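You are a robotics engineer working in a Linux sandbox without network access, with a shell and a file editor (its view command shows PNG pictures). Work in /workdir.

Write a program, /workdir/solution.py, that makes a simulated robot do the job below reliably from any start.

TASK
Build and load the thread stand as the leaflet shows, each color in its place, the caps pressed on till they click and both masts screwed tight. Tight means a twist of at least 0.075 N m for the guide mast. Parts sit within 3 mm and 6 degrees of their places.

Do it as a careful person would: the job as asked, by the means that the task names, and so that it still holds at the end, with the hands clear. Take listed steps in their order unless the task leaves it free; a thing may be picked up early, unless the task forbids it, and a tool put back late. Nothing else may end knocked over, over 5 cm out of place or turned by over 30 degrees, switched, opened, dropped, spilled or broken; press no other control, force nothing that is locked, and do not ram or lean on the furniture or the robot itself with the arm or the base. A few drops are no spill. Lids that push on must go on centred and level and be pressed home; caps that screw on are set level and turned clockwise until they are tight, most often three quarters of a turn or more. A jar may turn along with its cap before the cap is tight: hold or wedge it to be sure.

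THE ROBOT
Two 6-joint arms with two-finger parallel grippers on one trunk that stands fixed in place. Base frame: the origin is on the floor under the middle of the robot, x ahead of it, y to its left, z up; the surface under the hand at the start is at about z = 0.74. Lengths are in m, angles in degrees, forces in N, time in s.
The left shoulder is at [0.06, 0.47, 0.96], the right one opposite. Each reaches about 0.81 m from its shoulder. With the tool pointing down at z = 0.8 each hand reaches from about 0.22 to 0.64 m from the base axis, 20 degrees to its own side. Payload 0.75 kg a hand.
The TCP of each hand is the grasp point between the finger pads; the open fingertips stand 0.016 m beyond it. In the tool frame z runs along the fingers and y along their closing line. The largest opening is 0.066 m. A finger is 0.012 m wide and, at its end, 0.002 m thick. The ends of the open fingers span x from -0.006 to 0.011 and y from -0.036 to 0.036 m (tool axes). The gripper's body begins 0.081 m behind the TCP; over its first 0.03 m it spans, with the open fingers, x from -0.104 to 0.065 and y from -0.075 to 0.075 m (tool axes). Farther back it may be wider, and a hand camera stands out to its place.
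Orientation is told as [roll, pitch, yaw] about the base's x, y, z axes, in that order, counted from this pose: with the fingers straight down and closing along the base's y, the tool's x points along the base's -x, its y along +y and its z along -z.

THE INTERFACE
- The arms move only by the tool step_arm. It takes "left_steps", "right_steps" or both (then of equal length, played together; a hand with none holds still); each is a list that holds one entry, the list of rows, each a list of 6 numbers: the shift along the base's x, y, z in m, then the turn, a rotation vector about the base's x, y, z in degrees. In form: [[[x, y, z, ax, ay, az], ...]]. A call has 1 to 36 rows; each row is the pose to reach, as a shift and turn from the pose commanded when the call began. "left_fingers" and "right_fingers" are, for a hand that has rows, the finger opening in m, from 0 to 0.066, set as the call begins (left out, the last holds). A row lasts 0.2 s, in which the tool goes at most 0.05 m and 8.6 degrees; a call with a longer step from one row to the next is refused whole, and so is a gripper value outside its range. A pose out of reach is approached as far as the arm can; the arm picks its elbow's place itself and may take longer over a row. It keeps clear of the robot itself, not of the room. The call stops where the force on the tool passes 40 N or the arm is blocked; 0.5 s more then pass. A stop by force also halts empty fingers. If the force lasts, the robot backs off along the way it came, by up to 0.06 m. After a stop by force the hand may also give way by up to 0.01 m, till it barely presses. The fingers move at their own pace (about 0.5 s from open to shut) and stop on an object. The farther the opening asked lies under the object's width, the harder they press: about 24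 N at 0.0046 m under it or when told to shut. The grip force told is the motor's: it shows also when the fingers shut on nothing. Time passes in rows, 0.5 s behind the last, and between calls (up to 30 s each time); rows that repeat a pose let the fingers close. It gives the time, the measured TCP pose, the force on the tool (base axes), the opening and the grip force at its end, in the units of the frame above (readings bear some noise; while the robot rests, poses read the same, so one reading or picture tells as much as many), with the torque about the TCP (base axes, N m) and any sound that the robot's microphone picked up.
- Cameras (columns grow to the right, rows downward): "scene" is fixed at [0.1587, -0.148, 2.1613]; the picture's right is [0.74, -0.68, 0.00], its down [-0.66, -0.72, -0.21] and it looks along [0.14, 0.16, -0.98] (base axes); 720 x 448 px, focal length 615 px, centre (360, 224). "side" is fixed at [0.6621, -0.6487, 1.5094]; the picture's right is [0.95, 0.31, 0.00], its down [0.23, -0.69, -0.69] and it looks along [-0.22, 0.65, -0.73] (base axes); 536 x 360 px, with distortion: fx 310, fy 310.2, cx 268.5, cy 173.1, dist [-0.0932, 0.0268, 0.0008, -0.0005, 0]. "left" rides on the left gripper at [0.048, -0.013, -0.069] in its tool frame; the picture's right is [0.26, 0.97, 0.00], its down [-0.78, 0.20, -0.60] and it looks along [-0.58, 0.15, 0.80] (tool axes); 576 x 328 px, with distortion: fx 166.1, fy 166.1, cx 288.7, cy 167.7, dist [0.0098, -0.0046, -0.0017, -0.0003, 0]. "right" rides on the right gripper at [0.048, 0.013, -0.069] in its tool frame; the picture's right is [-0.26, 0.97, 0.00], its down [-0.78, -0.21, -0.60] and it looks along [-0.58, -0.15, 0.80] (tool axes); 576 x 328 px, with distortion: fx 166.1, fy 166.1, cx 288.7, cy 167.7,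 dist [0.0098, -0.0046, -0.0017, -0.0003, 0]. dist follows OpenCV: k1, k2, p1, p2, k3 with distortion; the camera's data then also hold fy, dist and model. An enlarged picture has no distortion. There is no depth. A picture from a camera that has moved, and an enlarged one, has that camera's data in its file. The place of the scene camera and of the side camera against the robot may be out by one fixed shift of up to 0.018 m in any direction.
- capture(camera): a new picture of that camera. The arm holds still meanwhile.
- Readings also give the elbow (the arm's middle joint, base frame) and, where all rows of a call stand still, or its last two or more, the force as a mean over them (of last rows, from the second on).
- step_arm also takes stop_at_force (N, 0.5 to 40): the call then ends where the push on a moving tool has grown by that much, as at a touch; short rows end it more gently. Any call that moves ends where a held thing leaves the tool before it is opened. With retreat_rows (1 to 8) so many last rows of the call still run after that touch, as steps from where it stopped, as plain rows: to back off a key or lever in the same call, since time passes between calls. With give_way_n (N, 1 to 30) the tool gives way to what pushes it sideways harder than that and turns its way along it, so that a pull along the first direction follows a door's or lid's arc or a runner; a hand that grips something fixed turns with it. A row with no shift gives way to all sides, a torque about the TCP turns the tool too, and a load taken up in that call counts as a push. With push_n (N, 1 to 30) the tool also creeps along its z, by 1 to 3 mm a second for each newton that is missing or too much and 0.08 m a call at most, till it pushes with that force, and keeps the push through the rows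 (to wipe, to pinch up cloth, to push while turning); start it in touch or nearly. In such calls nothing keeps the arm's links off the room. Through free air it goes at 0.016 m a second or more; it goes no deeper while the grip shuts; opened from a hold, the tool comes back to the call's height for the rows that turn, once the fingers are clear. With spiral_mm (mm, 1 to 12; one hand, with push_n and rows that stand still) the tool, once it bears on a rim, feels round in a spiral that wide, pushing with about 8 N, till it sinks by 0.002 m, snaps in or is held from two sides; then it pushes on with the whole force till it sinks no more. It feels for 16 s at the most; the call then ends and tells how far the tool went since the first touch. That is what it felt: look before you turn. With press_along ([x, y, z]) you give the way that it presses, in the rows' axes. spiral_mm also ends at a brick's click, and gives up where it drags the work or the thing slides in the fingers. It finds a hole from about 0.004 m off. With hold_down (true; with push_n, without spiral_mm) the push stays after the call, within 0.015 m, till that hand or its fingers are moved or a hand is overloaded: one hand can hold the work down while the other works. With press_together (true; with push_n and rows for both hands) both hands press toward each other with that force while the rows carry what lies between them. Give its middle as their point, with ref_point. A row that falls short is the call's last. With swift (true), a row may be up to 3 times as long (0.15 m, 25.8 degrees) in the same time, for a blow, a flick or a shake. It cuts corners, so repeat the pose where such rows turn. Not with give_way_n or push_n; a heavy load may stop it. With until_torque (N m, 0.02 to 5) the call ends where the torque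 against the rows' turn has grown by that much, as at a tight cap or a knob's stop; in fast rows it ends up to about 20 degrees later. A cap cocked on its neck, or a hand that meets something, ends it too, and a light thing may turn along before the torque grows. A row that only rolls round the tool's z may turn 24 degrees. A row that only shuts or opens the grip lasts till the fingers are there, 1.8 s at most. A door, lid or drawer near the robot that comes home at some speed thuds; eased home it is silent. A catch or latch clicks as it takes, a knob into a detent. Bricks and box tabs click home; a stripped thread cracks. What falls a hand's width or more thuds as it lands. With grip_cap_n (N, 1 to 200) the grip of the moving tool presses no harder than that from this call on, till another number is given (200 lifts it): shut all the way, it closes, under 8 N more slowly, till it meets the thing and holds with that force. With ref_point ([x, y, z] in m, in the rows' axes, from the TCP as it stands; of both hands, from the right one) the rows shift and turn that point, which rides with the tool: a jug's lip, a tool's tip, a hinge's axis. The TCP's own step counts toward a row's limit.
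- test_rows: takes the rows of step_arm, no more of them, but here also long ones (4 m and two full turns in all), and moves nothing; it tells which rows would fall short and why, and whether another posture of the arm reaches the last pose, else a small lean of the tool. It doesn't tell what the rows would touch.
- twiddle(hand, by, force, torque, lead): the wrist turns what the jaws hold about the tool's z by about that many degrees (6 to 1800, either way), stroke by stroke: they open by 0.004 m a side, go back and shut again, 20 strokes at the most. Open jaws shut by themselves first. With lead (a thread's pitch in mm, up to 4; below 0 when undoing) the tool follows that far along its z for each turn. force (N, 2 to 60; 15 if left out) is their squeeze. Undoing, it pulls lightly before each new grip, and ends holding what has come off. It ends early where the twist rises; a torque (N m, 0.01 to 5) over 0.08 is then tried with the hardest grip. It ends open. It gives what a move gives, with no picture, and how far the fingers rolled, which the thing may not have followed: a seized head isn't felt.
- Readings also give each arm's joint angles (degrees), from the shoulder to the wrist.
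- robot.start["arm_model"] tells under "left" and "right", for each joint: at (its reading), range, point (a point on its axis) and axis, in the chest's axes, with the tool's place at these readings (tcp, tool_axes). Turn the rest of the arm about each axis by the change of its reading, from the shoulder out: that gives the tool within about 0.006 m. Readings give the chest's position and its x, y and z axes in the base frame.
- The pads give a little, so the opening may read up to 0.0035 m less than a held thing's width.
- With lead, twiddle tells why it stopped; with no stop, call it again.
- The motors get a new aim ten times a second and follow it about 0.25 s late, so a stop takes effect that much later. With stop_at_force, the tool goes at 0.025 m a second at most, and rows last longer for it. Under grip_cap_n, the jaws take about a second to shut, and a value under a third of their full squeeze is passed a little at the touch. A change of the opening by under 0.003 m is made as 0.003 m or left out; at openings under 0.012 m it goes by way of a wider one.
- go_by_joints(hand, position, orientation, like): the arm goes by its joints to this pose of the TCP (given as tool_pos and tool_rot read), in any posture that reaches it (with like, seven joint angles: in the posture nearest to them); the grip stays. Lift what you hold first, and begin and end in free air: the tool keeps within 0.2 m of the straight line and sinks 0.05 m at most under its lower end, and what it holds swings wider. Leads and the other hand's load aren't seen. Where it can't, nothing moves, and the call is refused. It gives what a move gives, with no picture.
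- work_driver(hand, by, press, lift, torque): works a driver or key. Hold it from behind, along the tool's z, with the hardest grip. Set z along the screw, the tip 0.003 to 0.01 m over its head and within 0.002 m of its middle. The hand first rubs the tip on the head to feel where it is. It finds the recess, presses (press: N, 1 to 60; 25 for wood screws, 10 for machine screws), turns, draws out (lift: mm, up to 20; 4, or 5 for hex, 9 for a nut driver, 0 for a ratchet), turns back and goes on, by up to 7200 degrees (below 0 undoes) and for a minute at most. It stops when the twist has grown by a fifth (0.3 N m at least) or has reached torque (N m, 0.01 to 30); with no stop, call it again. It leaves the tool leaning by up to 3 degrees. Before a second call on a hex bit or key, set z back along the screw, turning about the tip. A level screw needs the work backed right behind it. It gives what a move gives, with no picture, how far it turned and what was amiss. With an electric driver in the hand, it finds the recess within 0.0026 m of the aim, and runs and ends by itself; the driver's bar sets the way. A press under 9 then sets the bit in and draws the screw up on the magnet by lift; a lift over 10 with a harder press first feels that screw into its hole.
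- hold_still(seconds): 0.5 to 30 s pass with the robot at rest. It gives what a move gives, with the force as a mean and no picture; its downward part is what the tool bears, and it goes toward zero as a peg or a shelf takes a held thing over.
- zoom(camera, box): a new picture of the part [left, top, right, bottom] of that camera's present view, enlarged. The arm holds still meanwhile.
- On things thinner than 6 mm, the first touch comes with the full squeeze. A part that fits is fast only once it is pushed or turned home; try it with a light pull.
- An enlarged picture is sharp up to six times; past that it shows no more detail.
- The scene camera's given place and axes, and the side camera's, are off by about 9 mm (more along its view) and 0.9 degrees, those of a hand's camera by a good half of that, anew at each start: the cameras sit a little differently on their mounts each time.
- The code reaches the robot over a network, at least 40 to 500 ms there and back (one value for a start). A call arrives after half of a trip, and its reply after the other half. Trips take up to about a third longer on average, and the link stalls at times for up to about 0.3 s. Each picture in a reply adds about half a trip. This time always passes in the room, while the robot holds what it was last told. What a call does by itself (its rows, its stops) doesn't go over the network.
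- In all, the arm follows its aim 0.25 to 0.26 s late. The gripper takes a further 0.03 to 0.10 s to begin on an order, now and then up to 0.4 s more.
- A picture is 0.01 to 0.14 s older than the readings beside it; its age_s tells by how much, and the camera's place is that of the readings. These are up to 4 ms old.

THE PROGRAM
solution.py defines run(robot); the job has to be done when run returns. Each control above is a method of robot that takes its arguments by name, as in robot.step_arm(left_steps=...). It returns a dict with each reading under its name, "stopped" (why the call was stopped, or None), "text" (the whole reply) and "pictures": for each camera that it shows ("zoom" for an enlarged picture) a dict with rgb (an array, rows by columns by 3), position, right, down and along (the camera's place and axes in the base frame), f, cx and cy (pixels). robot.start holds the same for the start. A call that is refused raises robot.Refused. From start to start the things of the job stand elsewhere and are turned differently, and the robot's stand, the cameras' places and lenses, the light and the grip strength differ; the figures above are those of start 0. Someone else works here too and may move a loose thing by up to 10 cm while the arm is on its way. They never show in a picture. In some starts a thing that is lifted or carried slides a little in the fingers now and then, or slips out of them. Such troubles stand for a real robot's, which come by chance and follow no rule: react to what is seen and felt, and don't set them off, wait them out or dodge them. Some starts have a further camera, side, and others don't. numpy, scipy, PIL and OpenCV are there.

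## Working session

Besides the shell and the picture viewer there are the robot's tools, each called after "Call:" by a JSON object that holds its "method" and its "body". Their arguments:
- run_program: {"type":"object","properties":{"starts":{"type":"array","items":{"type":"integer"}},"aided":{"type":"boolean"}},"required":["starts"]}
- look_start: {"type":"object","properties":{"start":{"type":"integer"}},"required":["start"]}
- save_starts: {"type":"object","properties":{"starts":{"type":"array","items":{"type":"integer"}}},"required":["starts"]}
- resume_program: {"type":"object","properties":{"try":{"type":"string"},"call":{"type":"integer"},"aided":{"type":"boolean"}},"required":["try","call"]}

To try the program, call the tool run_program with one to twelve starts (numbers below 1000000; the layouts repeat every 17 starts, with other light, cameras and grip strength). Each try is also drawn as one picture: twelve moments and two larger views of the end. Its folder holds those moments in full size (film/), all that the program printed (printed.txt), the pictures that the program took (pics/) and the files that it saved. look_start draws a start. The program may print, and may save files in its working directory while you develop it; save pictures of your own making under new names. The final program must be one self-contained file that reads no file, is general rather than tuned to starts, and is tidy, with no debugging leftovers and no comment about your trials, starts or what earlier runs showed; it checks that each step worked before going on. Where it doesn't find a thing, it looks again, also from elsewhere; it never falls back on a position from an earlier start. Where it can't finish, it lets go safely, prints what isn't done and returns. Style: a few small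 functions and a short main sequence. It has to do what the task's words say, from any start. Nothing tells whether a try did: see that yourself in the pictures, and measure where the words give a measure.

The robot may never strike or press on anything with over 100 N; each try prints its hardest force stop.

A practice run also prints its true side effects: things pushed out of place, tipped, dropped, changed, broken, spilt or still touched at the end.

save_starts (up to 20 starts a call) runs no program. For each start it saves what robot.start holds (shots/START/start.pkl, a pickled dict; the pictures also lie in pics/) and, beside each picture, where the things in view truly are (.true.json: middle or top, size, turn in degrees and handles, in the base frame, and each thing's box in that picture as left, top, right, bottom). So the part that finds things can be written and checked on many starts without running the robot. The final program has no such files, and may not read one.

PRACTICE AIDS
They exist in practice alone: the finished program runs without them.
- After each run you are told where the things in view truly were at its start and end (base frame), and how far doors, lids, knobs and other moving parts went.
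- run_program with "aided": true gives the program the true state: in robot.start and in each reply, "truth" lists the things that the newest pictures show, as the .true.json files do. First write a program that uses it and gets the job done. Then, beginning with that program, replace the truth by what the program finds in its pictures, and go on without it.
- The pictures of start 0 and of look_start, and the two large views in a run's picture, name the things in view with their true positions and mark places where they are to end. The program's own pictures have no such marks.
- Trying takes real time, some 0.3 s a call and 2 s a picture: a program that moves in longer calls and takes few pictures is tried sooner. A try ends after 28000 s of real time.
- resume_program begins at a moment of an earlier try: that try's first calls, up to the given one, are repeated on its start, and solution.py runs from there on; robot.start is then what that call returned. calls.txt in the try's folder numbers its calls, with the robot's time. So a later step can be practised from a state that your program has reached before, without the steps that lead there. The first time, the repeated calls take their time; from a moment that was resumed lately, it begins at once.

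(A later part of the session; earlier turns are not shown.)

```bash
cd /workdir; wc -l src/*.py dev/*.py; cat src/10_geometry.py src/20_parts.py
```

```text
   209 src/10_geometry.py
    50 src/20_parts.py
    70 src/30_kinematics.py
   142 src/40_vision.py
   168 src/50_world.py
   109 src/60_robot.py
    92 src/65_motion.py
   145 src/66_survey.py
   141 src/70_plan.py
    21 src/75_handle.py
    16 src/80_job.py
    15 dev/build.py
    38 dev/bundle.py
  1215 dev/core.py
    26 dev/dims.py
    86 dev/lib0.py
    11 dev/mont.py
    10 dev/pics.py
    34 dev/plan_all.py
    33 dev/replay.py
    49 dev/t_close.py
    23 dev/t_collect.py
    20 dev/t_jit.py
    68 dev/t_pin.py
    19 dev/t_reach.py
    52 dev/trace.py
   141 dev/vis0.py
  3003 total
"""Builds and loads the thread stand.

Edge models of the parts are fitted to enlarged pictures. One Kalman filter turns these fits into the
places of all things and into the errors of the arms and cameras; the arms are steered by that estimate.
"""
import heapq
from functools import cached_property, lru_cache

import cv2
import numpy as np
from scipy.spatial.transform import Rotation

MM, DEG = 0.001, np.pi / 180
TABLE = 0.74
UP = np.array([0.0, 0.0, 1.0])
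norm = np.linalg.norm


class Failed(Exception):
    """A step didn't work."""


# ---------------------------------------------------------------- frames and solids

def frame(p=(0, 0, 0), R=np.eye(3)):
    T = np.eye(4)
    T[:3, :3], T[:3, 3] = R, p
    return T


def inv(T):
    return frame(-T[:3, :3].T @ T[:3, 3], T[:3, :3].T)


def put(T, points):
    return np.asarray(points) @ T[:3, :3].T + T[:3, 3]


def turn(vector):
    return cv2.Rodrigues(np.asarray(vector, float))[0]


def twist(x):
    return frame(x[:3], turn(x[3:6]))


def untwist(T):
    return np.r_[T[:3, 3], Rotation.from_matrix(T[:3, :3]).as_rotvec()]


def unit(v):
    return v / (norm(v, axis=-1, keepdims=True) + 1e-12)


def raised(T, height):
    return frame([0, 0, height]) @ T


def jacobian(f, x, columns=None, step=1e-5):
    value = f(x)
    J = np.zeros((len(value), len(x)))
    for i in range(len(x)) if columns is None else columns:
        nudged = x.copy()
        nudged[i] += step
        J[:, i] = (f(nudged) - value) / step
    return value, J


def circle(r, z, gap):
    a = np.linspace(0, 2 * np.pi, max(10, int(2 * np.pi * r / gap)), endpoint=False)
    return np.c_[r * np.cos(a), r * np.sin(a), z + 0 * a, -np.sin(a), np.cos(a), 0 * a]


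class Lathe:
    """A solid turned about z, from its (radius, height) profile in mm, with bores (radius, height, chamfer)."""

    def __init__(self, profile, bores=(), at=(0, 0, 0)):
        self.profile, self.bores = np.reshape(profile, (-1, 2)) * MM, np.reshape(bores, (-1, 3)) * MM
        self.at = np.array(at) * MM
        bands = np.c_[self.profile[:-1], self.profile[1:]]
        self.bands = bands[bands[:, 3] > bands[:, 1]]

    def edges(self, eye, gap):
        """Points and tangents of its circles and of its outline as seen from eye."""
        eye = eye - self.at
        found = [circle(r, z, gap) for r, z in self.profile]
        for r, z, chamfer in self.bores:
            mouth, throat = circle(r + abs(chamfer), z, gap), circle(r, z - chamfer, gap)
            throat[:, :3] += (eye - throat[:, :3]) * chamfer / (eye[2] - z + chamfer + 1e-9)
            found += [mouth, throat[norm(throat[:, :2], axis=1) < r + 0.7 * abs(chamfer)]]
        for r0, z0, r1, z1 in self.bands:
            cos = (r0 + (r1 - r0) / (z1 - z0) * (eye[2] - z0)) / (norm(eye[:2]) + 1e-9)
            if abs(cos) < 1 and z1 - z0 > 0.7 * gap:
                for a in np.arctan2(eye[1], eye[0]) + np.arccos(cos) * np.array([1, -1]):
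                    out = np.array([np.cos(a), np.sin(a), 0])
                    found.append(along(r0 * out + z0 * UP, r1 * out + z1 * UP, gap))
        return np.vstack(found) + np.r_[self.at, 0, 0, 0]

    def hides(self, eye, points, grow):
        """Which of the points lie behind it."""
        d, p = eye - points + 1e-9, points - self.at
        r0, z0, r1, z1 = self.bands.T[:, :, None]
        ta, tb = (z0 - grow - p[:, 2]) / d[:, 2], (z1 + grow - p[:, 2]) / d[:, 2]
        first, last = np.maximum(np.minimum(ta, tb), 0), np.minimum(np.maximum(ta, tb), 1)
        slope = (r1 - r0) / (z1 - z0)
        r, dr = r0 + grow + slope * (p[:, 2] - z0), slope * d[:, 2]
        a = d[:, 0] ** 2 + d[:, 1] ** 2 - dr ** 2
        b = p[:, 0] * d[:, 0] + p[:, 1] * d[:, 1] - r * dr
        c = p[:, 0] ** 2 + p[:, 1] ** 2 - r ** 2
        nearest = np.clip(-b / np.maximum(a, 1e-12), first, np.maximum(first, last))
        inside = np.min([a * t * t + 2 * b * t + c for t in (first, last, nearest)], 0) < 0
        return ((first < last) & inside).any(0)

    def distance(self, points):
        p = points - self.at
        r0, z0, r1, z1 = self.bands.T[:, :, None]
        z = np.clip(p[:, 2], z0, z1)
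        out = np.hypot(p[:, 0], p[:, 1]) - r0 - (r1 - r0) * (z - z0) / (z1 - z0)
        return np.hypot(np.maximum(out, 0), p[:, 2] - z).min(0, initial=1.0)

    def surface(self, gap):
        rings = [np.zeros((0, 3))]
        for r0, z0, r1, z1 in self.bands:
            a = np.linspace(0, 2 * np.pi, max(6, int(2 * np.pi * r0 / gap)), endpoint=False)
            for t in np.linspace(0, 1, 2 + int((z1 - z0) / gap)):
                r = r0 + t * (r1 - r0)
                rings.append(np.c_[r * np.cos(a), r * np.sin(a), z0 + t * (z1 - z0) + 0 * a])
        return np.vstack(rings) + self.at


class Wedge:
    """A solid between two upright rectangles (x0, x1, y0, y1, z) in mm."""

    def __init__(self, low, high):
        self.corners = np.array([[[[x, y, e[4]] for x in e[:2]] for y in e[2:4]] for e in (low, high)]) * MM
        faces = [np.take(self.corners, side, axis) for axis in range(3) for side in range(2)]
        normals = unit(np.array([np.cross(f[1, 1] - f[0, 0], f[1, 0] - f[0, 1]) for f in faces]))
        middles = np.array([f.mean((0, 1)) for f in faces])
        self.normals = normals * np.sign(((middles - middles.mean(0)) * normals).sum(1))[:, None]
        self.offsets = (self.normals * middles).sum(1)

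    def edges(self, eye, gap):
        ends = [np.moveaxis(self.corners, axis, 2).reshape(4, 2, 3) for axis in range(3)]
        return np.vstack([along(a, b, 1.5 * gap) for a, b in np.vstack(ends)])

    def hides(self, eye, points, grow):
        rate = (eye - points) @ self.normals.T + 1e-12
        t = (self.offsets + grow - points @ self.normals.T) / rate
        return np.where(rate < 0, t, 0).max(1, initial=0) < np.where(rate > 0, t, 1).min(1, initial=1)

    def distance(self, points):
        return norm(np.maximum(points @ self.normals.T - self.offsets, 0), axis=1)

    def surface(self, gap):
        grid = self.corners
        for axis in range(3):
            a, b = np.split(grid, 2, axis)
            steps = np.linspace(0, 1, 2 + int(norm(b - a, axis=-1).max() / gap))
            grid = np.concatenate([a + t * (b - a) for t in steps], axis)
        shell = np.ones(grid.shape[:3], bool)
        shell[1:-1, 1:-1, 1:-1] = False
        return grid[shell]


def box(x0, x1, y0, y1, z0, z1):
    return Wedge((x0, x1, y0, y1, z0), (x0, x1, y0, y1, z1))


def along(a, b, gap):
    n = max(1, int(norm(b - a) / gap + 0.3))
    return np.c_[a + np.outer((np.arange(n) + 0.5) / n, b - a), np.tile(unit(b - a), (n, 1))]


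class Shape:
    """A union of solids."""

    def __init__(self, *solids):
        self.solids = solids
        self.points = np.vstack([s.surface(9 * MM) for s in solids])
        self.middle, self.half = (self.points.max(0) + self.points.min(0)) / 2, np.ptp(self.points, axis=0) / 2
        self.radius = norm(self.points - self.middle, axis=1).max() + 2 * MM

    def hides(self, eye, points, grow=-0.15 * MM):
        hidden = ((self.middle - eye) @ unit(points - eye).T).clip(0) ** 2 > norm(self.middle - eye) ** 2 - self.radius ** 2
        if hidden.any():
            hidden[hidden] = np.any([s.hides(eye, points[hidden], grow) for s in self.solids], 0)
        return hidden

    def edges(self, eye, gap):
        found = np.vstack([s.edges(eye, gap) for s in self.solids])
        found = found[~self.hides(eye, found[:, :3])]
        return found[:, :3], found[:, 3:]

    def distance(self, points):
        return np.min([s.distance(points) for s in self.solids], 0)


class Wire:
    """Bare edges, given by their ends in mm."""

    def __init__(self, lines):
        self.lines = np.array(lines) * MM
        self.points = self.lines.reshape(-1, 3)
        self.middle = self.points.mean(0)

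    def edges(self, eye, gap):
        found = np.vstack([along(a, b, gap) for a, b in self.lines])
        return found[:, :3], found[:, 3:]


# ---------------------------------------------------------------- the parts, each with its origin under its middle

BASE_TOP, REST_TOP, PIN_FOOT = 21, 12, 8
CONE_HOLES = [(35, 70), (35, 0), (35, -70)]
SPOOL_HOLES = [(-35, 70), (-35, -70)]
MAST_STUDS = [(35, 128), (35, -128)]
BOBBIN_STUD = (-35, 0)
BLOCK_HOLES = {'cone pin': [(25, 50), (25, 0), (25, -50)], 'spool pin': [(-25, 25), (-25, -25)]}

SHAPES = {
    'base': Shape(box(-69.8, 69.8, -149.8, 149.8, 1.8, BASE_TOP - 0.2),
                  *[Lathe([], [(4.2, BASE_TOP, 1.2)], (x, y, 0)) for x, y in CONE_HOLES + SPOOL_HOLES],
                  *[Lathe([(3, 0), (3, 13), (2, 14)], at=(x, y, BASE_TOP)) for x, y in MAST_STUDS],
                  Lathe([(2.8, 0), (2.8, 16), (1.8, 17)], at=(*BOBBIN_STUD, BASE_TOP))),
    'block': Shape(box(-50, 50, -75, 75, 0, 24),
                   *[Lathe([], [(5.6, 24, 0)], (x, y, 0)) for holes in BLOCK_HOLES.values() for x, y in holes]),
    'cone pin': Shape(Lathe([(2.8, 0), (4, 1.2), (4, 88.8), (2.8, 90)])),
    'spool pin': Shape(Lathe([(2.8, 0), (4, 1.2), (4, 65), (3, 65), (3, 75), (2, 76)])),
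    'seat': Shape(Lathe([(23, 0), (23, 4), (12.5, 4), (8.85, 32)], [(4.25, 32, 0)])),
    'cone': Shape(Lathe([(21.4, 0), (21.6, 3.8), (16.5, 59.6), (13, 65), (8.65, 65), (8.05, 70)], [(5.85, 70, 0)])),
    'reel': Shape(Lathe([(17, 0), (17, 3), (15.7, 3), (15.7, 47), (17, 47), (17, 50)], [(4.3, 50, 1)])),
    'cap': Shape(Lathe([(18, 0), (18, 3), (8.5, 3), (8.5, 15), (7.5, 16)], [(3.2, 16, 0)])),
    'bobbin': Shape(Lathe([(10.4, 0), (10.4, 0.8), (9.3, 0.8), (9.3, 10.9), (10.4, 10.9), (10.4, 11.7)], [(3.1, 11.7, 1)])),
    'mast': Shape(Lathe([(16, 0), (16, 13.4), (7, 18.8), (7, 160), (4, 160), (4, 173), (3, 174)], [(3.3, 0, -1)])),
    'guide': Shape(box(-11, 11, -142, 142, 0, 8.6), *[Lathe([], [(4.4, 8.6, 0.5)], (0, y, 0)) for _, y in MAST_STUDS],
                   *[Lathe([], [(2.85, 8.6, 0)], (0, y, 0)) for y in (-70, -35, 0, 35, 70)]),
    'rests': Shape(*[box(-30, 30, y - 7, y + 7, -REST_TOP, 0) for y in (95, -95)]),
    'leaflet': Shape(Wedge((0, 8, -215, 215, 0), (150, 158, -215, 215, 265))),
}
ROUND = ('cone pin', 'spool pin', 'seat', 'cone', 'reel', 'cap', 'bobbin', 'mast')

OPEN = 0.066
PALM = [box(-22, 22, -75, 75, -101, -74), box(-42, 14, -27, 27, -150, -100), box(-30, 30, -40, 40, -215, -140),
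        box(-160, -40, -26, 26, -138, -82), box(20, 65, -28, 28, -97, -68)]


def fingers(width, sides=(1, -1)):
    """The solids of the fingers at this opening, in the tool's frame."""
    half = width / MM / 2
    cuts = [(-22, 22, 7.5, 27, -76), (-29, 28, 7, 27, -53), (-23, 26, 5.5, 27, -38), (-2.5, 8.5, 0, 2, 16)]
    return [Wedge(*[(x0, x1, s * (half + y0), s * (half + y1), z) for x0, x1, y0, y1, z in pair])
            for s in sides for pair in zip(cuts, cuts[1:])]


def finger_edges(width):
    """The edges of the fingertips that the hand's own camera sees."""
    lines = [((-0.9, 0, 16), (8.9, 0, 16)), ((-0.9, 0, 16), (-9.5, 2.4, -8)), ((8.9, 2.1, 16), (13, 10.9, -4))]
    return Wire([[(x, s * (width / MM / 2 + y - 0.12), z) for x, y, z in line] for line in lines for s in (1, -1)])
```

```bash
cd /workdir; cat src/30_kinematics.py src/40_vision.py
```

```text
# ---------------------------------------------------------------- kinematics

SIDE = {'left': 1, 'right': -1}
OTHER = {'left': 'right', 'right': 'left'}
SHOULDER = {hand: np.array([0.06, 0.47 * side, 0.96]) for hand, side in SIDE.items()}
UPPER, FOREARM, WRIST = np.array([0.06, 0, 0.3]), 0.3, 0.1997
FLANGE = np.array([[0, 0, 1.0], [0, 1, 0], [-1, 0, 0]])
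DOWN = np.diag([-1.0, 1, -1])
LIMITS = np.array([[-170, 170], [-95, 65], [28, 165], [-150, 150], [-98, 118], [-168, 168]]) * DEG

# An arm's errors: joint zeros, their passing changes, the shoulder's place, link lengths, the camera's seat.
ZEROS, DRIFT, STAND, LINKS, SEAT = slice(0, 6), slice(6, 12), slice(12, 18), slice(18, 20), slice(20, 26)
DRIFT_SPREAD = np.array([0.04, 0.05, 0.06, 0.15, 0.15, 0.15]) * DEG
ARM_SPREAD = np.r_[np.array([1, 1, 1.2, 3, 3, 3]) * DEG, DRIFT_SPREAD, [8 * MM] * 3, [0.3 * DEG] * 3,
                   [1.5 * MM] * 2, [5 * MM] * 3, [0.4 * DEG] * 3]
NO_ERRORS = np.zeros(len(ARM_SPREAD))


def about(axis, angle):
    return turn(np.eye(3)[axis] * angle)


def links(hand, q, errors=NO_ERRORS):
    """Elbow, wrist and tool pose at the joint readings q."""
    q = q + errors[ZEROS] + errors[DRIFT]
    R = turn(errors[STAND][3:]) @ about(2, q[0]) @ about(1, q[1])
    elbow = SHOULDER[hand] + errors[STAND][:3] + R @ (UPPER + errors[LINKS][0] * UP)
    R = R @ about(1, q[2] - np.pi / 2)
    wrist = elbow + R[:, 0] * (FOREARM + errors[LINKS][1])
    R = R @ about(0, q[3]) @ about(1, q[4]) @ about(0, q[5]) @ FLANGE
    return elbow, wrist, frame(wrist + WRIST * R[:, 2], R)


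def forward(hand, q, errors=NO_ERRORS):
    return links(hand, q, errors)[2]


def backward(hand, T, errors=NO_ERRORS, near=np.zeros(6)):
    """The joint readings, nearest to near, for one or many tool poses; the arm is stretched if they are too far."""
    T = inv(frame(SHOULDER[hand] + errors[STAND][:3], turn(errors[STAND][3:]))) @ T
    x, y, z = (T[..., :3, 3] - WRIST * T[..., :3, 2]).T
    elbow, forearm = UPPER + errors[LINKS][0] * UP, FOREARM + errors[LINKS][1]
    upper, crank = norm(elbow), np.arctan2(elbow[0], elbow[2])
    bend = np.arccos(np.clip((x * x + y * y + z * z - upper ** 2 - forearm ** 2) / (2 * upper * forearm), -1, 0.972))
    waist = np.arctan2(y, x)
    lean = np.arctan2(np.hypot(x, y), z) - np.arctan2(forearm * np.sin(bend), upper + forearm * np.cos(bend))
    back = Rotation.from_euler('yz', np.array([lean + bend - np.pi / 2, waist]).T).inv().as_matrix()
    M = np.moveaxis(back @ T[..., :3, :3] @ FLANGE.T, (-2, -1), (0, 1))
    q = [waist, lean - crank, bend + crank, np.arctan2(M[1, 0], -M[2, 0]), np.arccos(np.clip(M[0, 0], -1, 1)),
         np.arctan2(M[0, 1], M[0, 2])]
    q = np.array(q).T
    q, flipped = [(v - errors[ZEROS] - errors[DRIFT] + np.pi) % (2 * np.pi) - np.pi
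                  for v in (q, q * [1, 1, 1, 1, -1, 1] + [0, 0, 0, np.pi, 0, np.pi])]
    return np.where((norm(q - near, axis=-1) <= norm(flipped - near, axis=-1))[..., None], q, flipped)


def joint_room(q):
    """How far the joints are from their limits, and the wrist from lying straight."""
    return np.minimum(np.minimum(q - LIMITS[:, 0], LIMITS[:, 1] - q).min(-1), abs(q[..., 4]) - 7 * DEG)


def leaning(heading, tilt):
    """The tool's axes when it leans by tilt from straight down toward the heading."""
    return about(2, heading) @ about(1, -tilt) @ DOWN


def bearing(hand, p):
    return np.arctan2(p[1] - SHOULDER[hand][1], p[0] - SHOULDER[hand][0])


# ---------------------------------------------------------------- pictures

def camera_pose(picture):
    U, _, V = np.linalg.svd(np.c_[picture['right'], picture['down'], picture['along']])
    return frame(picture['position'], U @ V)


def view_of(camera, picture):
    return View(camera, picture['rgb'], picture['f'], np.array([picture['cx'], picture['cy']]) - 0.5)


class View:
    """A picture without distortion; poses given to it are in the camera's frame."""

    def __init__(self, camera, rgb, f, centre):
        self.camera, self.rgb, self.f, self.centre = camera, rgb, f, centre
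        self.size, self.tensors = np.array(rgb.shape[1::-1]), {}

    @cached_property
    def lab(self):
        return cv2.cvtColor(self.rgb.astype(np.float32) / 255, cv2.COLOR_RGB2Lab)

    def around(self, points):
        """The part of the view that shows these points."""
        uv = self.pixels(points)
        low, high = np.clip(uv.min(0) - 50, 0, self.size - 9).astype(int), np.maximum(uv.max(0) + 50, 9).astype(int)
        return View(self.camera, self.rgb[low[1]:high[1], low[0]:high[0]], self.f, self.centre - low)

    def pixels(self, points):
        return self.centre + self.f * points[..., :2] / np.maximum(points[..., 2:], 1e-3)

    def shows(self, uv):
        return (uv > 3).all(-1) & (uv < self.size - 4).all(-1)

    def hue(self):
        """Colour, whatever the light's strength."""
        lab = cv2.GaussianBlur(self.lab, (0, 0), 0.8)
        return lab[..., 1:] / (lab[..., :1] + 16)

    def contrast(self, uv, normals, blur):
        """The step in colour across the normals at the pixels uv (n, k, 2)."""
        if blur not in self.tensors:
            self.tensors[blur] = edge_tensor(self.lab, blur)
        return across(cv2.remap(self.tensors[blur], uv.astype(np.float32), None, cv2.INTER_LINEAR), normals)

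    def outline(self, shape, C, hiders=(), gap=4):
        """The shape's visible edge points, with their pixels and normals."""
        eye = inv(C)[:3, 3]
        points, tangents = shape.edges(eye, gap * norm(eye - shape.middle) / self.f)
        seen = put(C, points)
        uv = self.pixels(seen)
        keep = (seen[:, 2] > 0.01) & self.shows(uv)
        for other, pose, grow in hiders:
            back = inv(pose)
            keep[keep] = ~other.hides(back[:3, 3], put(back, seen[keep]), grow)
        way = unit(self.pixels(put(C, points + 1e-4 * tangents)) - uv)
        return points[keep], uv[keep], np.c_[-way[:, 1], way[:, 0]][keep]

    def match(self, uv, normals, reach, blur):
        """The nearest clear edge along each normal, and a weight for it."""
        k = np.arange(-int(2 * reach) - 1, int(2 * reach) + 2) / 2
        e = self.contrast(uv[:, None] + k[:, None] * normals[:, None], normals[:, None], blur)
        inner = e[:, 1:-1]
        merit = np.minimum(inner, 10 + 0.2 * inner) * np.exp(-(k[1:-1] / reach) ** 2)
        merit *= (inner > e[:, :-2]) & (inner >= e[:, 2:])
        i, j = np.arange(len(uv)), merit.argmax(1) + 1
        a, b, c = e[i, j - 1], e[i, j], e[i, j + 1]
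        found = merit.max(1) > 0
        offset = np.where(found, k[j] + 0.25 * (a - c) / np.minimum(a - 2 * b + c, -1e-6), 0)
        return uv + offset[:, None] * normals, found * np.clip((b - 1.5) / 5, 0, 1)

    def slide(self, uv, normals, spread):
        """Merits and shifts of a whole outline whose place has this covariance in pixels."""
        reach = np.minimum(3.5 * np.sqrt(np.diag(spread)) + 2, 130)
        blur = 1.0 if reach.max() < 14 else 1.5 if reach.max() < 35 else 2.5
        shifts = np.stack(np.meshgrid(*[np.arange(-int(r / blur), int(r / blur) + 1) * blur for r in reach]), -1)
        flat, few = shifts.reshape(-1, 2), slice(None, None, 1 + len(uv) // 120)
        merit = np.minimum(self.contrast(uv[few, None] + flat, normals[few, None], blur), 10).mean(0)
        merit *= np.exp(-0.015 * (flat @ np.linalg.inv(spread + np.eye(2)) * flat).sum(1))
        merit = merit.reshape(shifts.shape[:2]).astype(np.float32)
        peaks = (merit == cv2.dilate(merit, np.ones((5, 5)))) & (merit >= 0.8 * merit.max())
        return zip(merit[peaks], shifts[peaks])


def edge_tensor(lab, blur):
    smooth = cv2.GaussianBlur(lab, (0, 0), blur) * np.float32([1, 1.5, 1.5]) * (blur / 13)
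    gx, gy = cv2.Scharr(smooth, -1, 1, 0), cv2.Scharr(smooth, -1, 0, 1)
    return np.dstack([(gx * gx).sum(2), (gx * gy).sum(2), (gy * gy).sum(2)])


def across(tensor, normals):
    (xx, xy, yy), (nx, ny) = np.moveaxis(tensor, -1, 0), np.moveaxis(normals, -1, 0)
    return np.sqrt(np.maximum(3 * (xx * nx * nx + 2 * xy * nx * ny + yy * ny * ny) - 2 * (xx + yy), 0))


def pixel_slopes(view, C, points):
    """How the points' pixels move with a small twist of their frame: (n, 2, 6)."""
    seen = put(C, points)
    moves = np.stack([np.broadcast_to(a, points.shape) for a in np.eye(3)] + [np.cross(a, points) for a in np.eye(3)], 1)
    moves = moves @ C[:3, :3].T
    slopes = (moves[..., :2] - moves[..., 2:] * (seen[:, :2] / seen[:, 2:])[:, None]) * view.f / seen[:, None, 2:]
    return slopes.transpose(0, 2, 1)


def refine(view, shape, C, prior, x, hiders, reaches):
    """Pulls the pose C @ twist(x) onto the edges. Gives x, the picture's information and the share that fits."""
    for reach in reaches:
        points, uv, normals = view.outline(shape, C @ twist(x), hiders)
        if len(points) < 12:
            return x, np.zeros((6, 6)), 0.0
        edge, weight = view.match(uv, normals, reach, 1.5 if reach > 4 else 1.0)
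        J = (pixel_slopes(view, C @ twist(x), points) * normals[:, :, None]).sum(1)
        off, step = ((edge - uv) * normals).sum(1), np.zeros(6)
        for scale in (0.7, 0.4, 0.3, 0.3):
            w = weight / (1 + ((off - J @ step) / (scale * reach)) ** 2)
            H = J.T @ (J * w[:, None])
            step = np.linalg.solve(H + prior, J.T @ (w * off) - prior @ x)
        x = untwist(twist(x) @ twist(step))
    return x, H, np.mean(weight * (abs(off - J @ step) < 1))


def fit(view, shape, C, spread, hiders=()):
    """Fits a shape that is expected at the pose C with this covariance; as refine, but searches first."""
    points, uv, normals = view.outline(shape, C, hiders)
    if len(points) < 12:
        return np.zeros(6), np.zeros((6, 6)), 0.0
    slopes = pixel_slopes(view, C, points)
    J, prior = slopes.mean(0), np.linalg.inv(spread)
    gain = spread @ J.T @ np.linalg.inv(J @ spread @ J.T + 0.1 * np.eye(2))
    left = spread - gain @ J @ spread
    rest = np.sqrt(np.einsum('nai,ij,naj->n', slopes, left, slopes).mean())
    draws = np.random.default_rng(0).multivariate_normal(np.zeros(6), left, int(min(rest ** 2 / 2, 60)), check_valid='ignore')
    starts = []
    for x in np.vstack([np.zeros(6), draws]):
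        uv, normals = view.outline(shape, C @ twist(x), hiders)[1:]
        if len(uv) >= 12:
            starts += [(merit, x + gain @ shift) for merit, shift in view.slide(uv, normals, J @ spread @ J.T)]
    reaches = [r for r in (10, 7, 5) if r < 2.5 * rest] + [3, 2.5, 2, 2]
    fits = [refine(view, shape, C, prior, x, hiders, reaches)
            for _, x in sorted(starts, key=lambda s: -s[0])[:3 + len(draws) // 6]]
    return max(fits, key=lambda f: f[2] * np.exp(-0.01 * f[0] @ prior @ f[0]))
```

```bash
cd /workdir; cat src/50_world.py src/60_robot.py src/65_motion.py
```

```text
# ---------------------------------------------------------------- the estimate of arms, cameras and things

def spread(flat, height, tilt, yaw=0.01):
    """Standard deviations of a pose, from mm and degrees."""
    return np.r_[np.array([flat, flat, height]) * MM, np.array([tilt, tilt, yaw]) * DEG]


def covariance(deviations, axes):
    """That of a pose whose deviations are told in the frame axes."""
    R = axes[:3, :3]
    A = np.block([[R, np.cross(axes[:3, 3], R.T).T], [0 * R, R]]) * deviations
    return A @ A.T


class Thing:
    """Its pose is kept in the frame of its carrier: a hand's name, another thing, or None for the room."""

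    def __init__(self, kind, pose, at, carrier):
        self.kind, self.shape, self.pose, self.at, self.carrier = kind, SHAPES[kind], pose, at, carrier
        self.colour, self.done = None, False

    def __str__(self):
        return f'{self.colour} {self.kind}' if self.colour else self.kind


class World:
    """An extended Kalman filter."""

    def __init__(self, scene_pose):
        self.x, self.P = np.zeros(0), np.zeros((0, 0))
        self.arm = {hand: self.extend(ARM_SPREAD) for hand in SIDE}
        self.scene, self.scene_pose = self.extend(spread(12, 16, 0.9, 0.9)), scene_pose
        self.q, self.width, self.mount, self.things, self.table = {}, {}, {}, [], None

    def extend(self, deviations):
        at = np.arange(len(deviations)) + len(self.x)
        self.x, self.P = np.pad(self.x, (0, len(at))), np.pad(self.P, (0, len(at)))
        self.P[at, at] = deviations ** 2
        return at

    def add(self, kind, pose=np.eye(4), carrier=None):
        self.things.append(Thing(kind, pose, self.extend(np.zeros(6)), carrier))
        return self.things[-1]

    def all(self, kind):
        return [t for t in self.things if t.kind == kind]

    def table_points(self):
        return put(self.camera('scene'), self.table)

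    def tool(self, hand, x=None):
        return forward(hand, self.q[hand], (self.x if x is None else x)[self.arm[hand]])

    def camera(self, name, x=None):
        x = self.x if x is None else x
        if name == 'scene':
            return self.scene_pose @ twist(x[self.scene])
        return self.tool(name, x) @ self.mount[name] @ twist(x[self.arm[name]][SEAT])

    def own(self, thing, x=None):
        return thing.pose @ twist((self.x if x is None else x)[thing.at])

    def pose(self, item, x=None):
        if isinstance(item, Thing):
            return self.pose(item.carrier, x) @ self.own(item, x)
        return self.tool(item, x) if item else np.eye(4)

    def columns(self, *items):
        """The entries of the state that these things and cameras depend on."""
        return set().union(*[{*i.at, *self.columns(i.carrier)} if isinstance(i, Thing) else self.arm.get(i, self.scene)
                             for i in items if i])

    def joints(self, hand, T, near=np.zeros(6)):
        return backward(hand, T, self.x[self.arm[hand]], near)

    def moved(self, hand, q):
        """Takes new joint readings; the passing joint errors fade as the arm moves."""
        keep = np.exp(-abs(q - self.q.get(hand, q)).max() / (25 * DEG))
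        at = self.arm[hand][DRIFT]
        self.x[at] *= keep
        self.P[at] *= keep
        self.P[:, at] *= keep
        self.P[at, at] += (1 - keep ** 2) * DRIFT_SPREAD ** 2
        self.q[hand] = q

    def loosen(self, thing, deviations, axes=None):
        """Adds doubt, told in the frame axes or else in the room's axes about the thing's origin."""
        pose = self.pose(thing)
        axes = frame(pose[:3, 3]) if axes is None else axes
        self.P[np.ix_(thing.at, thing.at)] += covariance(deviations, inv(pose) @ axes)

    def reset(self, thing, pose, carrier=None):
        """Forgets where the thing was and takes this pose for certain."""
        thing.pose, thing.carrier = pose, carrier
        self.x[thing.at] = self.P[thing.at] = self.P[:, thing.at] = 0

    def hand_over(self, thing, carrier):
        """Gives the thing, where it is, to another carrier."""
        pose_of = lambda x: inv(self.pose(carrier, x)) @ self.pose(thing, x)
        pose, F = pose_of(self.x), np.eye(len(self.x))
        F[thing.at] = jacobian(lambda x: untwist(inv(pose) @ pose_of(x)), self.x, self.columns(thing, carrier))[1]
        self.P = F @ self.P @ F.T
        thing.pose, thing.carrier, self.x[thing.at] = pose, carrier, 0

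    def update(self, measure, columns, H, h):
        """Takes a measurement of measure(x) in information form: matrix H and vector h."""
        x = self.x
        for _ in range(2):
            value, G = jacobian(measure, x, columns)
            K = self.P @ G.T @ np.linalg.inv(np.eye(len(H)) + H @ G @ self.P @ G.T)
            x = self.x + K @ (h - H @ (value + G @ (self.x - x)))
        P = self.P - K @ H @ G @ self.P
        self.x, self.P = x, (P + P.T) / 2

    def insist(self, measure, items, deviations):
        """Takes the knowledge that measure(x) is about zero."""
        self.update(measure, self.columns(*items), np.diag(np.asarray(deviations) ** -2.0), np.zeros(len(deviations)))

    def hand_shape(self, hand):
        return hand_shape(round(self.width[hand], 3))

    def hiders(self, camera, *sought):
        """All that may stand between the camera and what is sought."""
        back = inv(self.camera(camera))
        found = [(t.shape, back @ self.pose(t), 0.5 * MM) for t in self.things if t not in sought]
        for hand in SIDE:
            shape = finger_shape(round(self.width[hand], 3)) if hand == camera else self.hand_shape(hand)
            found.append((shape, back @ self.tool(hand), 1.5 * MM))
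        return found

    def expected(self, camera, pose_of, items):
        """A pose in the camera's frame, its covariance, and its deviation as a function of the state."""
        C = inv(self.camera(camera)) @ pose_of(self.x)
        deviation = lambda x: untwist(inv(self.camera(camera, x) @ C) @ pose_of(x))
        _, G = jacobian(deviation, self.x, self.columns(camera, *items))
        return C, G @ self.P @ G.T, deviation

    def observe(self, view, shape, pose_of, items, hiders, least, near=None):
        """Fits a shape in the view, within the covariance near if given; takes the fit in if this share of it fits."""
        C, S, deviation = self.expected(view.camera, pose_of, items)
        ray = put(inv(C), [0, 0, 0]) - shape.middle
        floor = np.diag(spread(0.08, 0.08, 0.1, 0.1) ** 2)
        floor[:3, :3] += np.outer(ray, ray) * 0.003 ** 2
        S = (S if near is None else near) + floor
        x, H, share = fit(view, shape, C, S, hiders)
        surprise = np.sqrt(x @ np.linalg.solve(S, x))
        trace('see', view, shape, C, x, hiders, share, surprise, items)  # DEV
        if share < least or surprise > 6:
            return False
        soften = np.linalg.inv(np.eye(6) + H @ floor)
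        self.update(deviation, self.columns(view.camera, *items), soften @ H, soften @ (H @ x + np.linalg.solve(S, x)))
        return True

    def see(self, view, thing, least, near=None):
        return self.observe(view, thing.shape, lambda x: self.pose(thing, x), [thing],
                            self.hiders(view.camera, thing), least, near)


@lru_cache(None)
def finger_shape(width):
    return Shape(*fingers(width))


@lru_cache(None)
def hand_shape(width):
    return Shape(*PALM, *fingers(width))


# ---------------------------------------------------------------- driving the robot

PLAY = np.array([0.17, 1.1, 0.4, 0.2, 0.25, 0.2]) * DEG   # friction holds a joint this far either side of its rest
SAG = np.array([0, -1.2, -0.35, 0, -0.1, 0]) * DEG        # the mean of command minus reading


class Rig:
    """The robot together with the estimate of its world."""

    def __init__(self, robot):
        self.robot, start = robot, robot.start
        self.lens = {name: start['pictures'][name] for name in ('scene', 'left', 'right')}
        self.world = World(camera_pose(self.lens['scene']))
        self.slack = {hand: np.zeros(6) for hand in SIDE}
        self.take(start)
        for hand in SIDE:
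            self.world.mount[hand] = inv(forward(hand, self.world.q[hand])) @ camera_pose(self.lens[hand])

    def take(self, reply):
        """Takes in the readings of a reply."""
        self.reading = reply
        for hand, side in SIDE.items():
            R = Rotation.from_euler('xyz', reply[hand + '_tool_rot'], degrees=True).as_matrix() @ DOWN
            coarse = np.delete(reply[hand + '_joint angles'], 2) * DEG * [-side, 1, 1, -side, 1, -side]
            self.world.moved(hand, polish(hand, frame(reply[hand + '_tool_pos'], R), coarse))
            self.world.width[hand] = reply[hand + '_width']
        return reply

    def call(self, tool, **arguments):
        try:
            return self.take(getattr(self.robot, tool)(**arguments))
        except self.robot.Refused as refusal:
            raise Failed(f'{tool} was refused: {refusal}')

    def drive(self, hand, path, width=None, pace=1.0, touching=False, **options):
        """Moves through joint readings, with the commands led by what friction will hold back."""
        world, commands = self.world, []
        at, slack = world.q[hand], self.slack[hand]
        before = at + SAG + slack
        for q in path:
            lead = np.where(abs(q - at) > 0.01 * DEG, np.sign(q - at) * PLAY, np.clip(slack, -PLAY, PLAY))
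            first, last = at + SAG + slack, q + SAG + lead
            if abs(lead - slack).max() > 0.3 * DEG and abs(q - at).max() < 6 * DEG:
                commands += list(np.linspace(first, at + SAG + lead, 1 + row_count(hand, first, at + SAG + lead, 1))[1:])
                first = commands[-1]
            commands += list(np.linspace(first, last, 1 + row_count(hand, first, last, pace))[1:])
            at, slack = q, lead
        commands.append(commands[-1])
        if width is not None:
            options[hand + '_fingers'] = float(width)
        for i in range(0, len(commands), 36):
            rows = [row(forward(hand, before), forward(hand, c)) for c in commands[i:i + 36]]
            reply = self.call('step_arm', **{hand + '_steps': [rows]}, **options)
            before = commands[i:i + 36][-1]
            lag = before - SAG - world.q[hand]
            trace('drive', hand, lag, at - world.q[hand], reply)  # DEV
            if reply['stopped'] or ('out of reach' in reply['text'] and abs(lag).max() > 4 * DEG):
                self.slack[hand] = np.zeros(6)
                raise Failed(f"the {hand} hand was stopped: {reply['stopped'] or 'out of reach'}")
        self.slack[hand] = lag if touching else slack
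        return reply

    def fingers(self, hand, width):
        """Sets the opening and gives the one that is reached."""
        self.call('step_arm', **{hand + '_steps': [[[0.0] * 6] * 3], hand + '_fingers': float(width)})
        return self.world.width[hand]

    def picture(self, camera, points=None, margin=0.0):
        """An enlarged picture around points of the world, or the whole view."""
        lens, world = self.lens[camera], self.world
        size = np.array(lens['rgb'].shape[1::-1])
        middle, half = size / 2, size / 2
        if points is not None:
            seen = put(inv(world.camera(camera)), points)
            depth = np.maximum(seen[:, 2:], 0.02)
            uv = np.array([lens['cx'], lens['cy']]) + lens['f'] * seen[:, :2] / depth
            low = np.clip((uv - lens['f'] * margin / depth).min(0), 0, size)
            high = np.clip((uv + lens['f'] * margin / depth).max(0), 0, size)
            half = size / 2 * np.clip(((high - low) / size).max(), 1 / 6, 1)
            middle = np.clip((low + high) / 2, half, size - half)
        corners = [int(round(v)) for v in np.r_[middle - half, middle + half]]
        picture = self.robot.zoom(camera=camera, box=corners)['pictures']['zoom']
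        if camera in SIDE:
            world.moved(camera, polish(camera, camera_pose(picture) @ inv(world.mount[camera]), world.q[camera]))
        return view_of(camera, picture)


def polish(hand, T, q):
    """The joints near q that give the pose T as read, which is finer than the angles as read."""
    scale = np.r_[[1 / (0.05 * MM)] * 3, [1 / (0.03 * DEG)] * 3]
    for _ in range(2):
        off, J = jacobian(lambda q: scale * untwist(inv(T) @ forward(hand, q)), q)
        q = q - np.linalg.solve(J.T @ J + np.eye(6) / DEG ** 2, J.T @ off)
    return q


def row(origin, T):
    turned = Rotation.from_matrix(T[:3, :3] @ origin[:3, :3].T).as_rotvec(degrees=True)
    return [float(v) for v in np.r_[T[:3, 3] - origin[:3, 3], turned]]


def row_count(hand, a, b, pace):
    poses = [forward(hand, q) for q in np.linspace(a, b, 7)]
    steps = np.array([untwist(inv(p) @ n) for p, n in zip(poses, poses[1:])]) * 6
    most = max(norm(steps[:, :3], axis=1).max() / 0.045, norm(steps[:, 3:], axis=1).max() / (8 * DEG),
               abs(b - a).max() / (10 * DEG))
    return int(most / pace) + 1


# ---------------------------------------------------------------- moving without touching anything

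PLATFORM = Shape(box(-400, 185, -620, 620, 760, 855),
                 *[Lathe([(120, 850), (85, 950), (85, 1050)], at=(60, 470 * side, 0)) for side in SIDE.values()])
HOVER = 40 * MM
SWING = np.array([0.25, 0.3, 0.3, 0.5, 0.5, 0.5]) * DEG   # a move that surely overcomes a joint's friction


def parked(hand):
    return np.array([-90 * SIDE[hand], -35, 130, 0, 85, 0]) * DEG


def obstacles(world, *skip):
    """Shape, middle and inverse pose of all that stands about."""
    found = [(t.shape, world.pose(t)) for t in world.things if t.carrier not in SIDE and t not in skip]
    return [(shape, put(pose, shape.middle), inv(pose)) for shape, pose in found + [(PLATFORM, np.eye(4))]]


def arm_points(world, hand, q, body):
    """Points of the forearm and of the body that the tool carries."""
    elbow, wrist, tool = links(hand, q, world.x[world.arm[hand]])
    axis = np.linspace(wrist, (wrist + elbow) / 2, 8)
    return np.vstack([put(tool, body), *(axis + 0.035 * way for way in np.r_[np.eye(3), -np.eye(3)])])


def clearance(points, things):
    """How far the points stay from the table and the things, up to 4 cm."""
    least, low, high = min(0.04, points[:, 2].min() - TABLE), points.min(0), points.max(0)
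    for shape, middle, back in things:
        if least > 0 and norm(middle - np.clip(middle, low, high)) < shape.radius + least:
            local = put(back, points)
            near = (abs(local - shape.middle) < shape.half + least).all(1)
            if near.any():
                least = min(least, shape.distance(local[near]).min())
    return least


def line(world, hand, a, b, step=10 * MM):
    """Joint readings along the straight way between two tool poses."""
    way = untwist(inv(a) @ b)
    count = int(max(norm(way[:3]) / step, norm(way[3:]) / (3 * DEG))) + 1
    return [world.joints(hand, a @ twist(way * (i + 1) / count)) for i in range(count)]


def glide(rig, hand, T, **options):
    return rig.drive(hand, line(rig.world, hand, rig.world.tool(hand), T), **options)


def travel(rig, hand, goal, width=None):
    """Goes to the joint readings goal, over the top of whatever stands in the way."""
    world = rig.world
    errors = world.x[world.arm[hand]]
    things = obstacles(world) + [(world.hand_shape(OTHER[hand]), world.tool(OTHER[hand]))]
    body = np.vstack([world.hand_shape(hand).points] +
                     [put(world.own(t), t.shape.points) for t in world.things if t.carrier == hand])
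    poses = [forward(hand, q, errors) for q in (world.q[hand], goal)]
    routes = []
    for top in [0, *np.arange(min(T[2, 3] for T in poses) + 0.02, 1.25, 0.03)]:
        out, back = [[np.clip(q, *LIMITS.T) for q in line(world, hand, T, raised(T, max(top - T[2, 3], 0)), 0.02)]
                     for T in poses]
        across = np.linspace(out[-1], back[-1], 2 + int(abs(out[-1] - back[-1]).max() / (3 * DEG)))
        least = min(clearance(put(forward(hand, q, errors), body), things) for q in across)
        routes.append((least, out + back[::-1] + [goal]))
        if least > 0.03:
            break
    least, path = max(routes, key=lambda r: r[0])
    if least < 0.01:
        raise Failed(f'no free way for the {hand} hand')
    rig.drive(hand, path, width)


def settle(rig, hand, T, point, within):
    """Comes down to the pose T, anew till the point of the tool misses its place sideways by less than within."""
    world = rig.world
    q = world.joints(hand, T)
    descent = q - world.joints(hand, raised(T, 8 * MM))
    for patience in np.linspace(1, 2, 8):
        rig.drive(hand, [q - np.copysign(np.maximum(abs(descent), SWING), descent), q])
        miss = put(world.tool(hand), point) - put(T, point)
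        trace('settle', hand, miss / MM, untwist(inv(T) @ world.tool(hand))[3:] / DEG)  # DEV
        if norm(miss[:2]) < within * patience and abs(miss[2]) < 2 * MM:
            return


def look(rig, camera, things, points=None, margin=8 * MM, least=0.45):
    """Takes a picture of the things, or of these points of them, and tells for each whether it was found."""
    world = rig.world
    if points is None:
        points = np.vstack([put(world.pose(t), t.shape.points) for t in things])
    view = rig.picture(camera, points, margin)
    return [world.see(view, t, least) for t in things]
```

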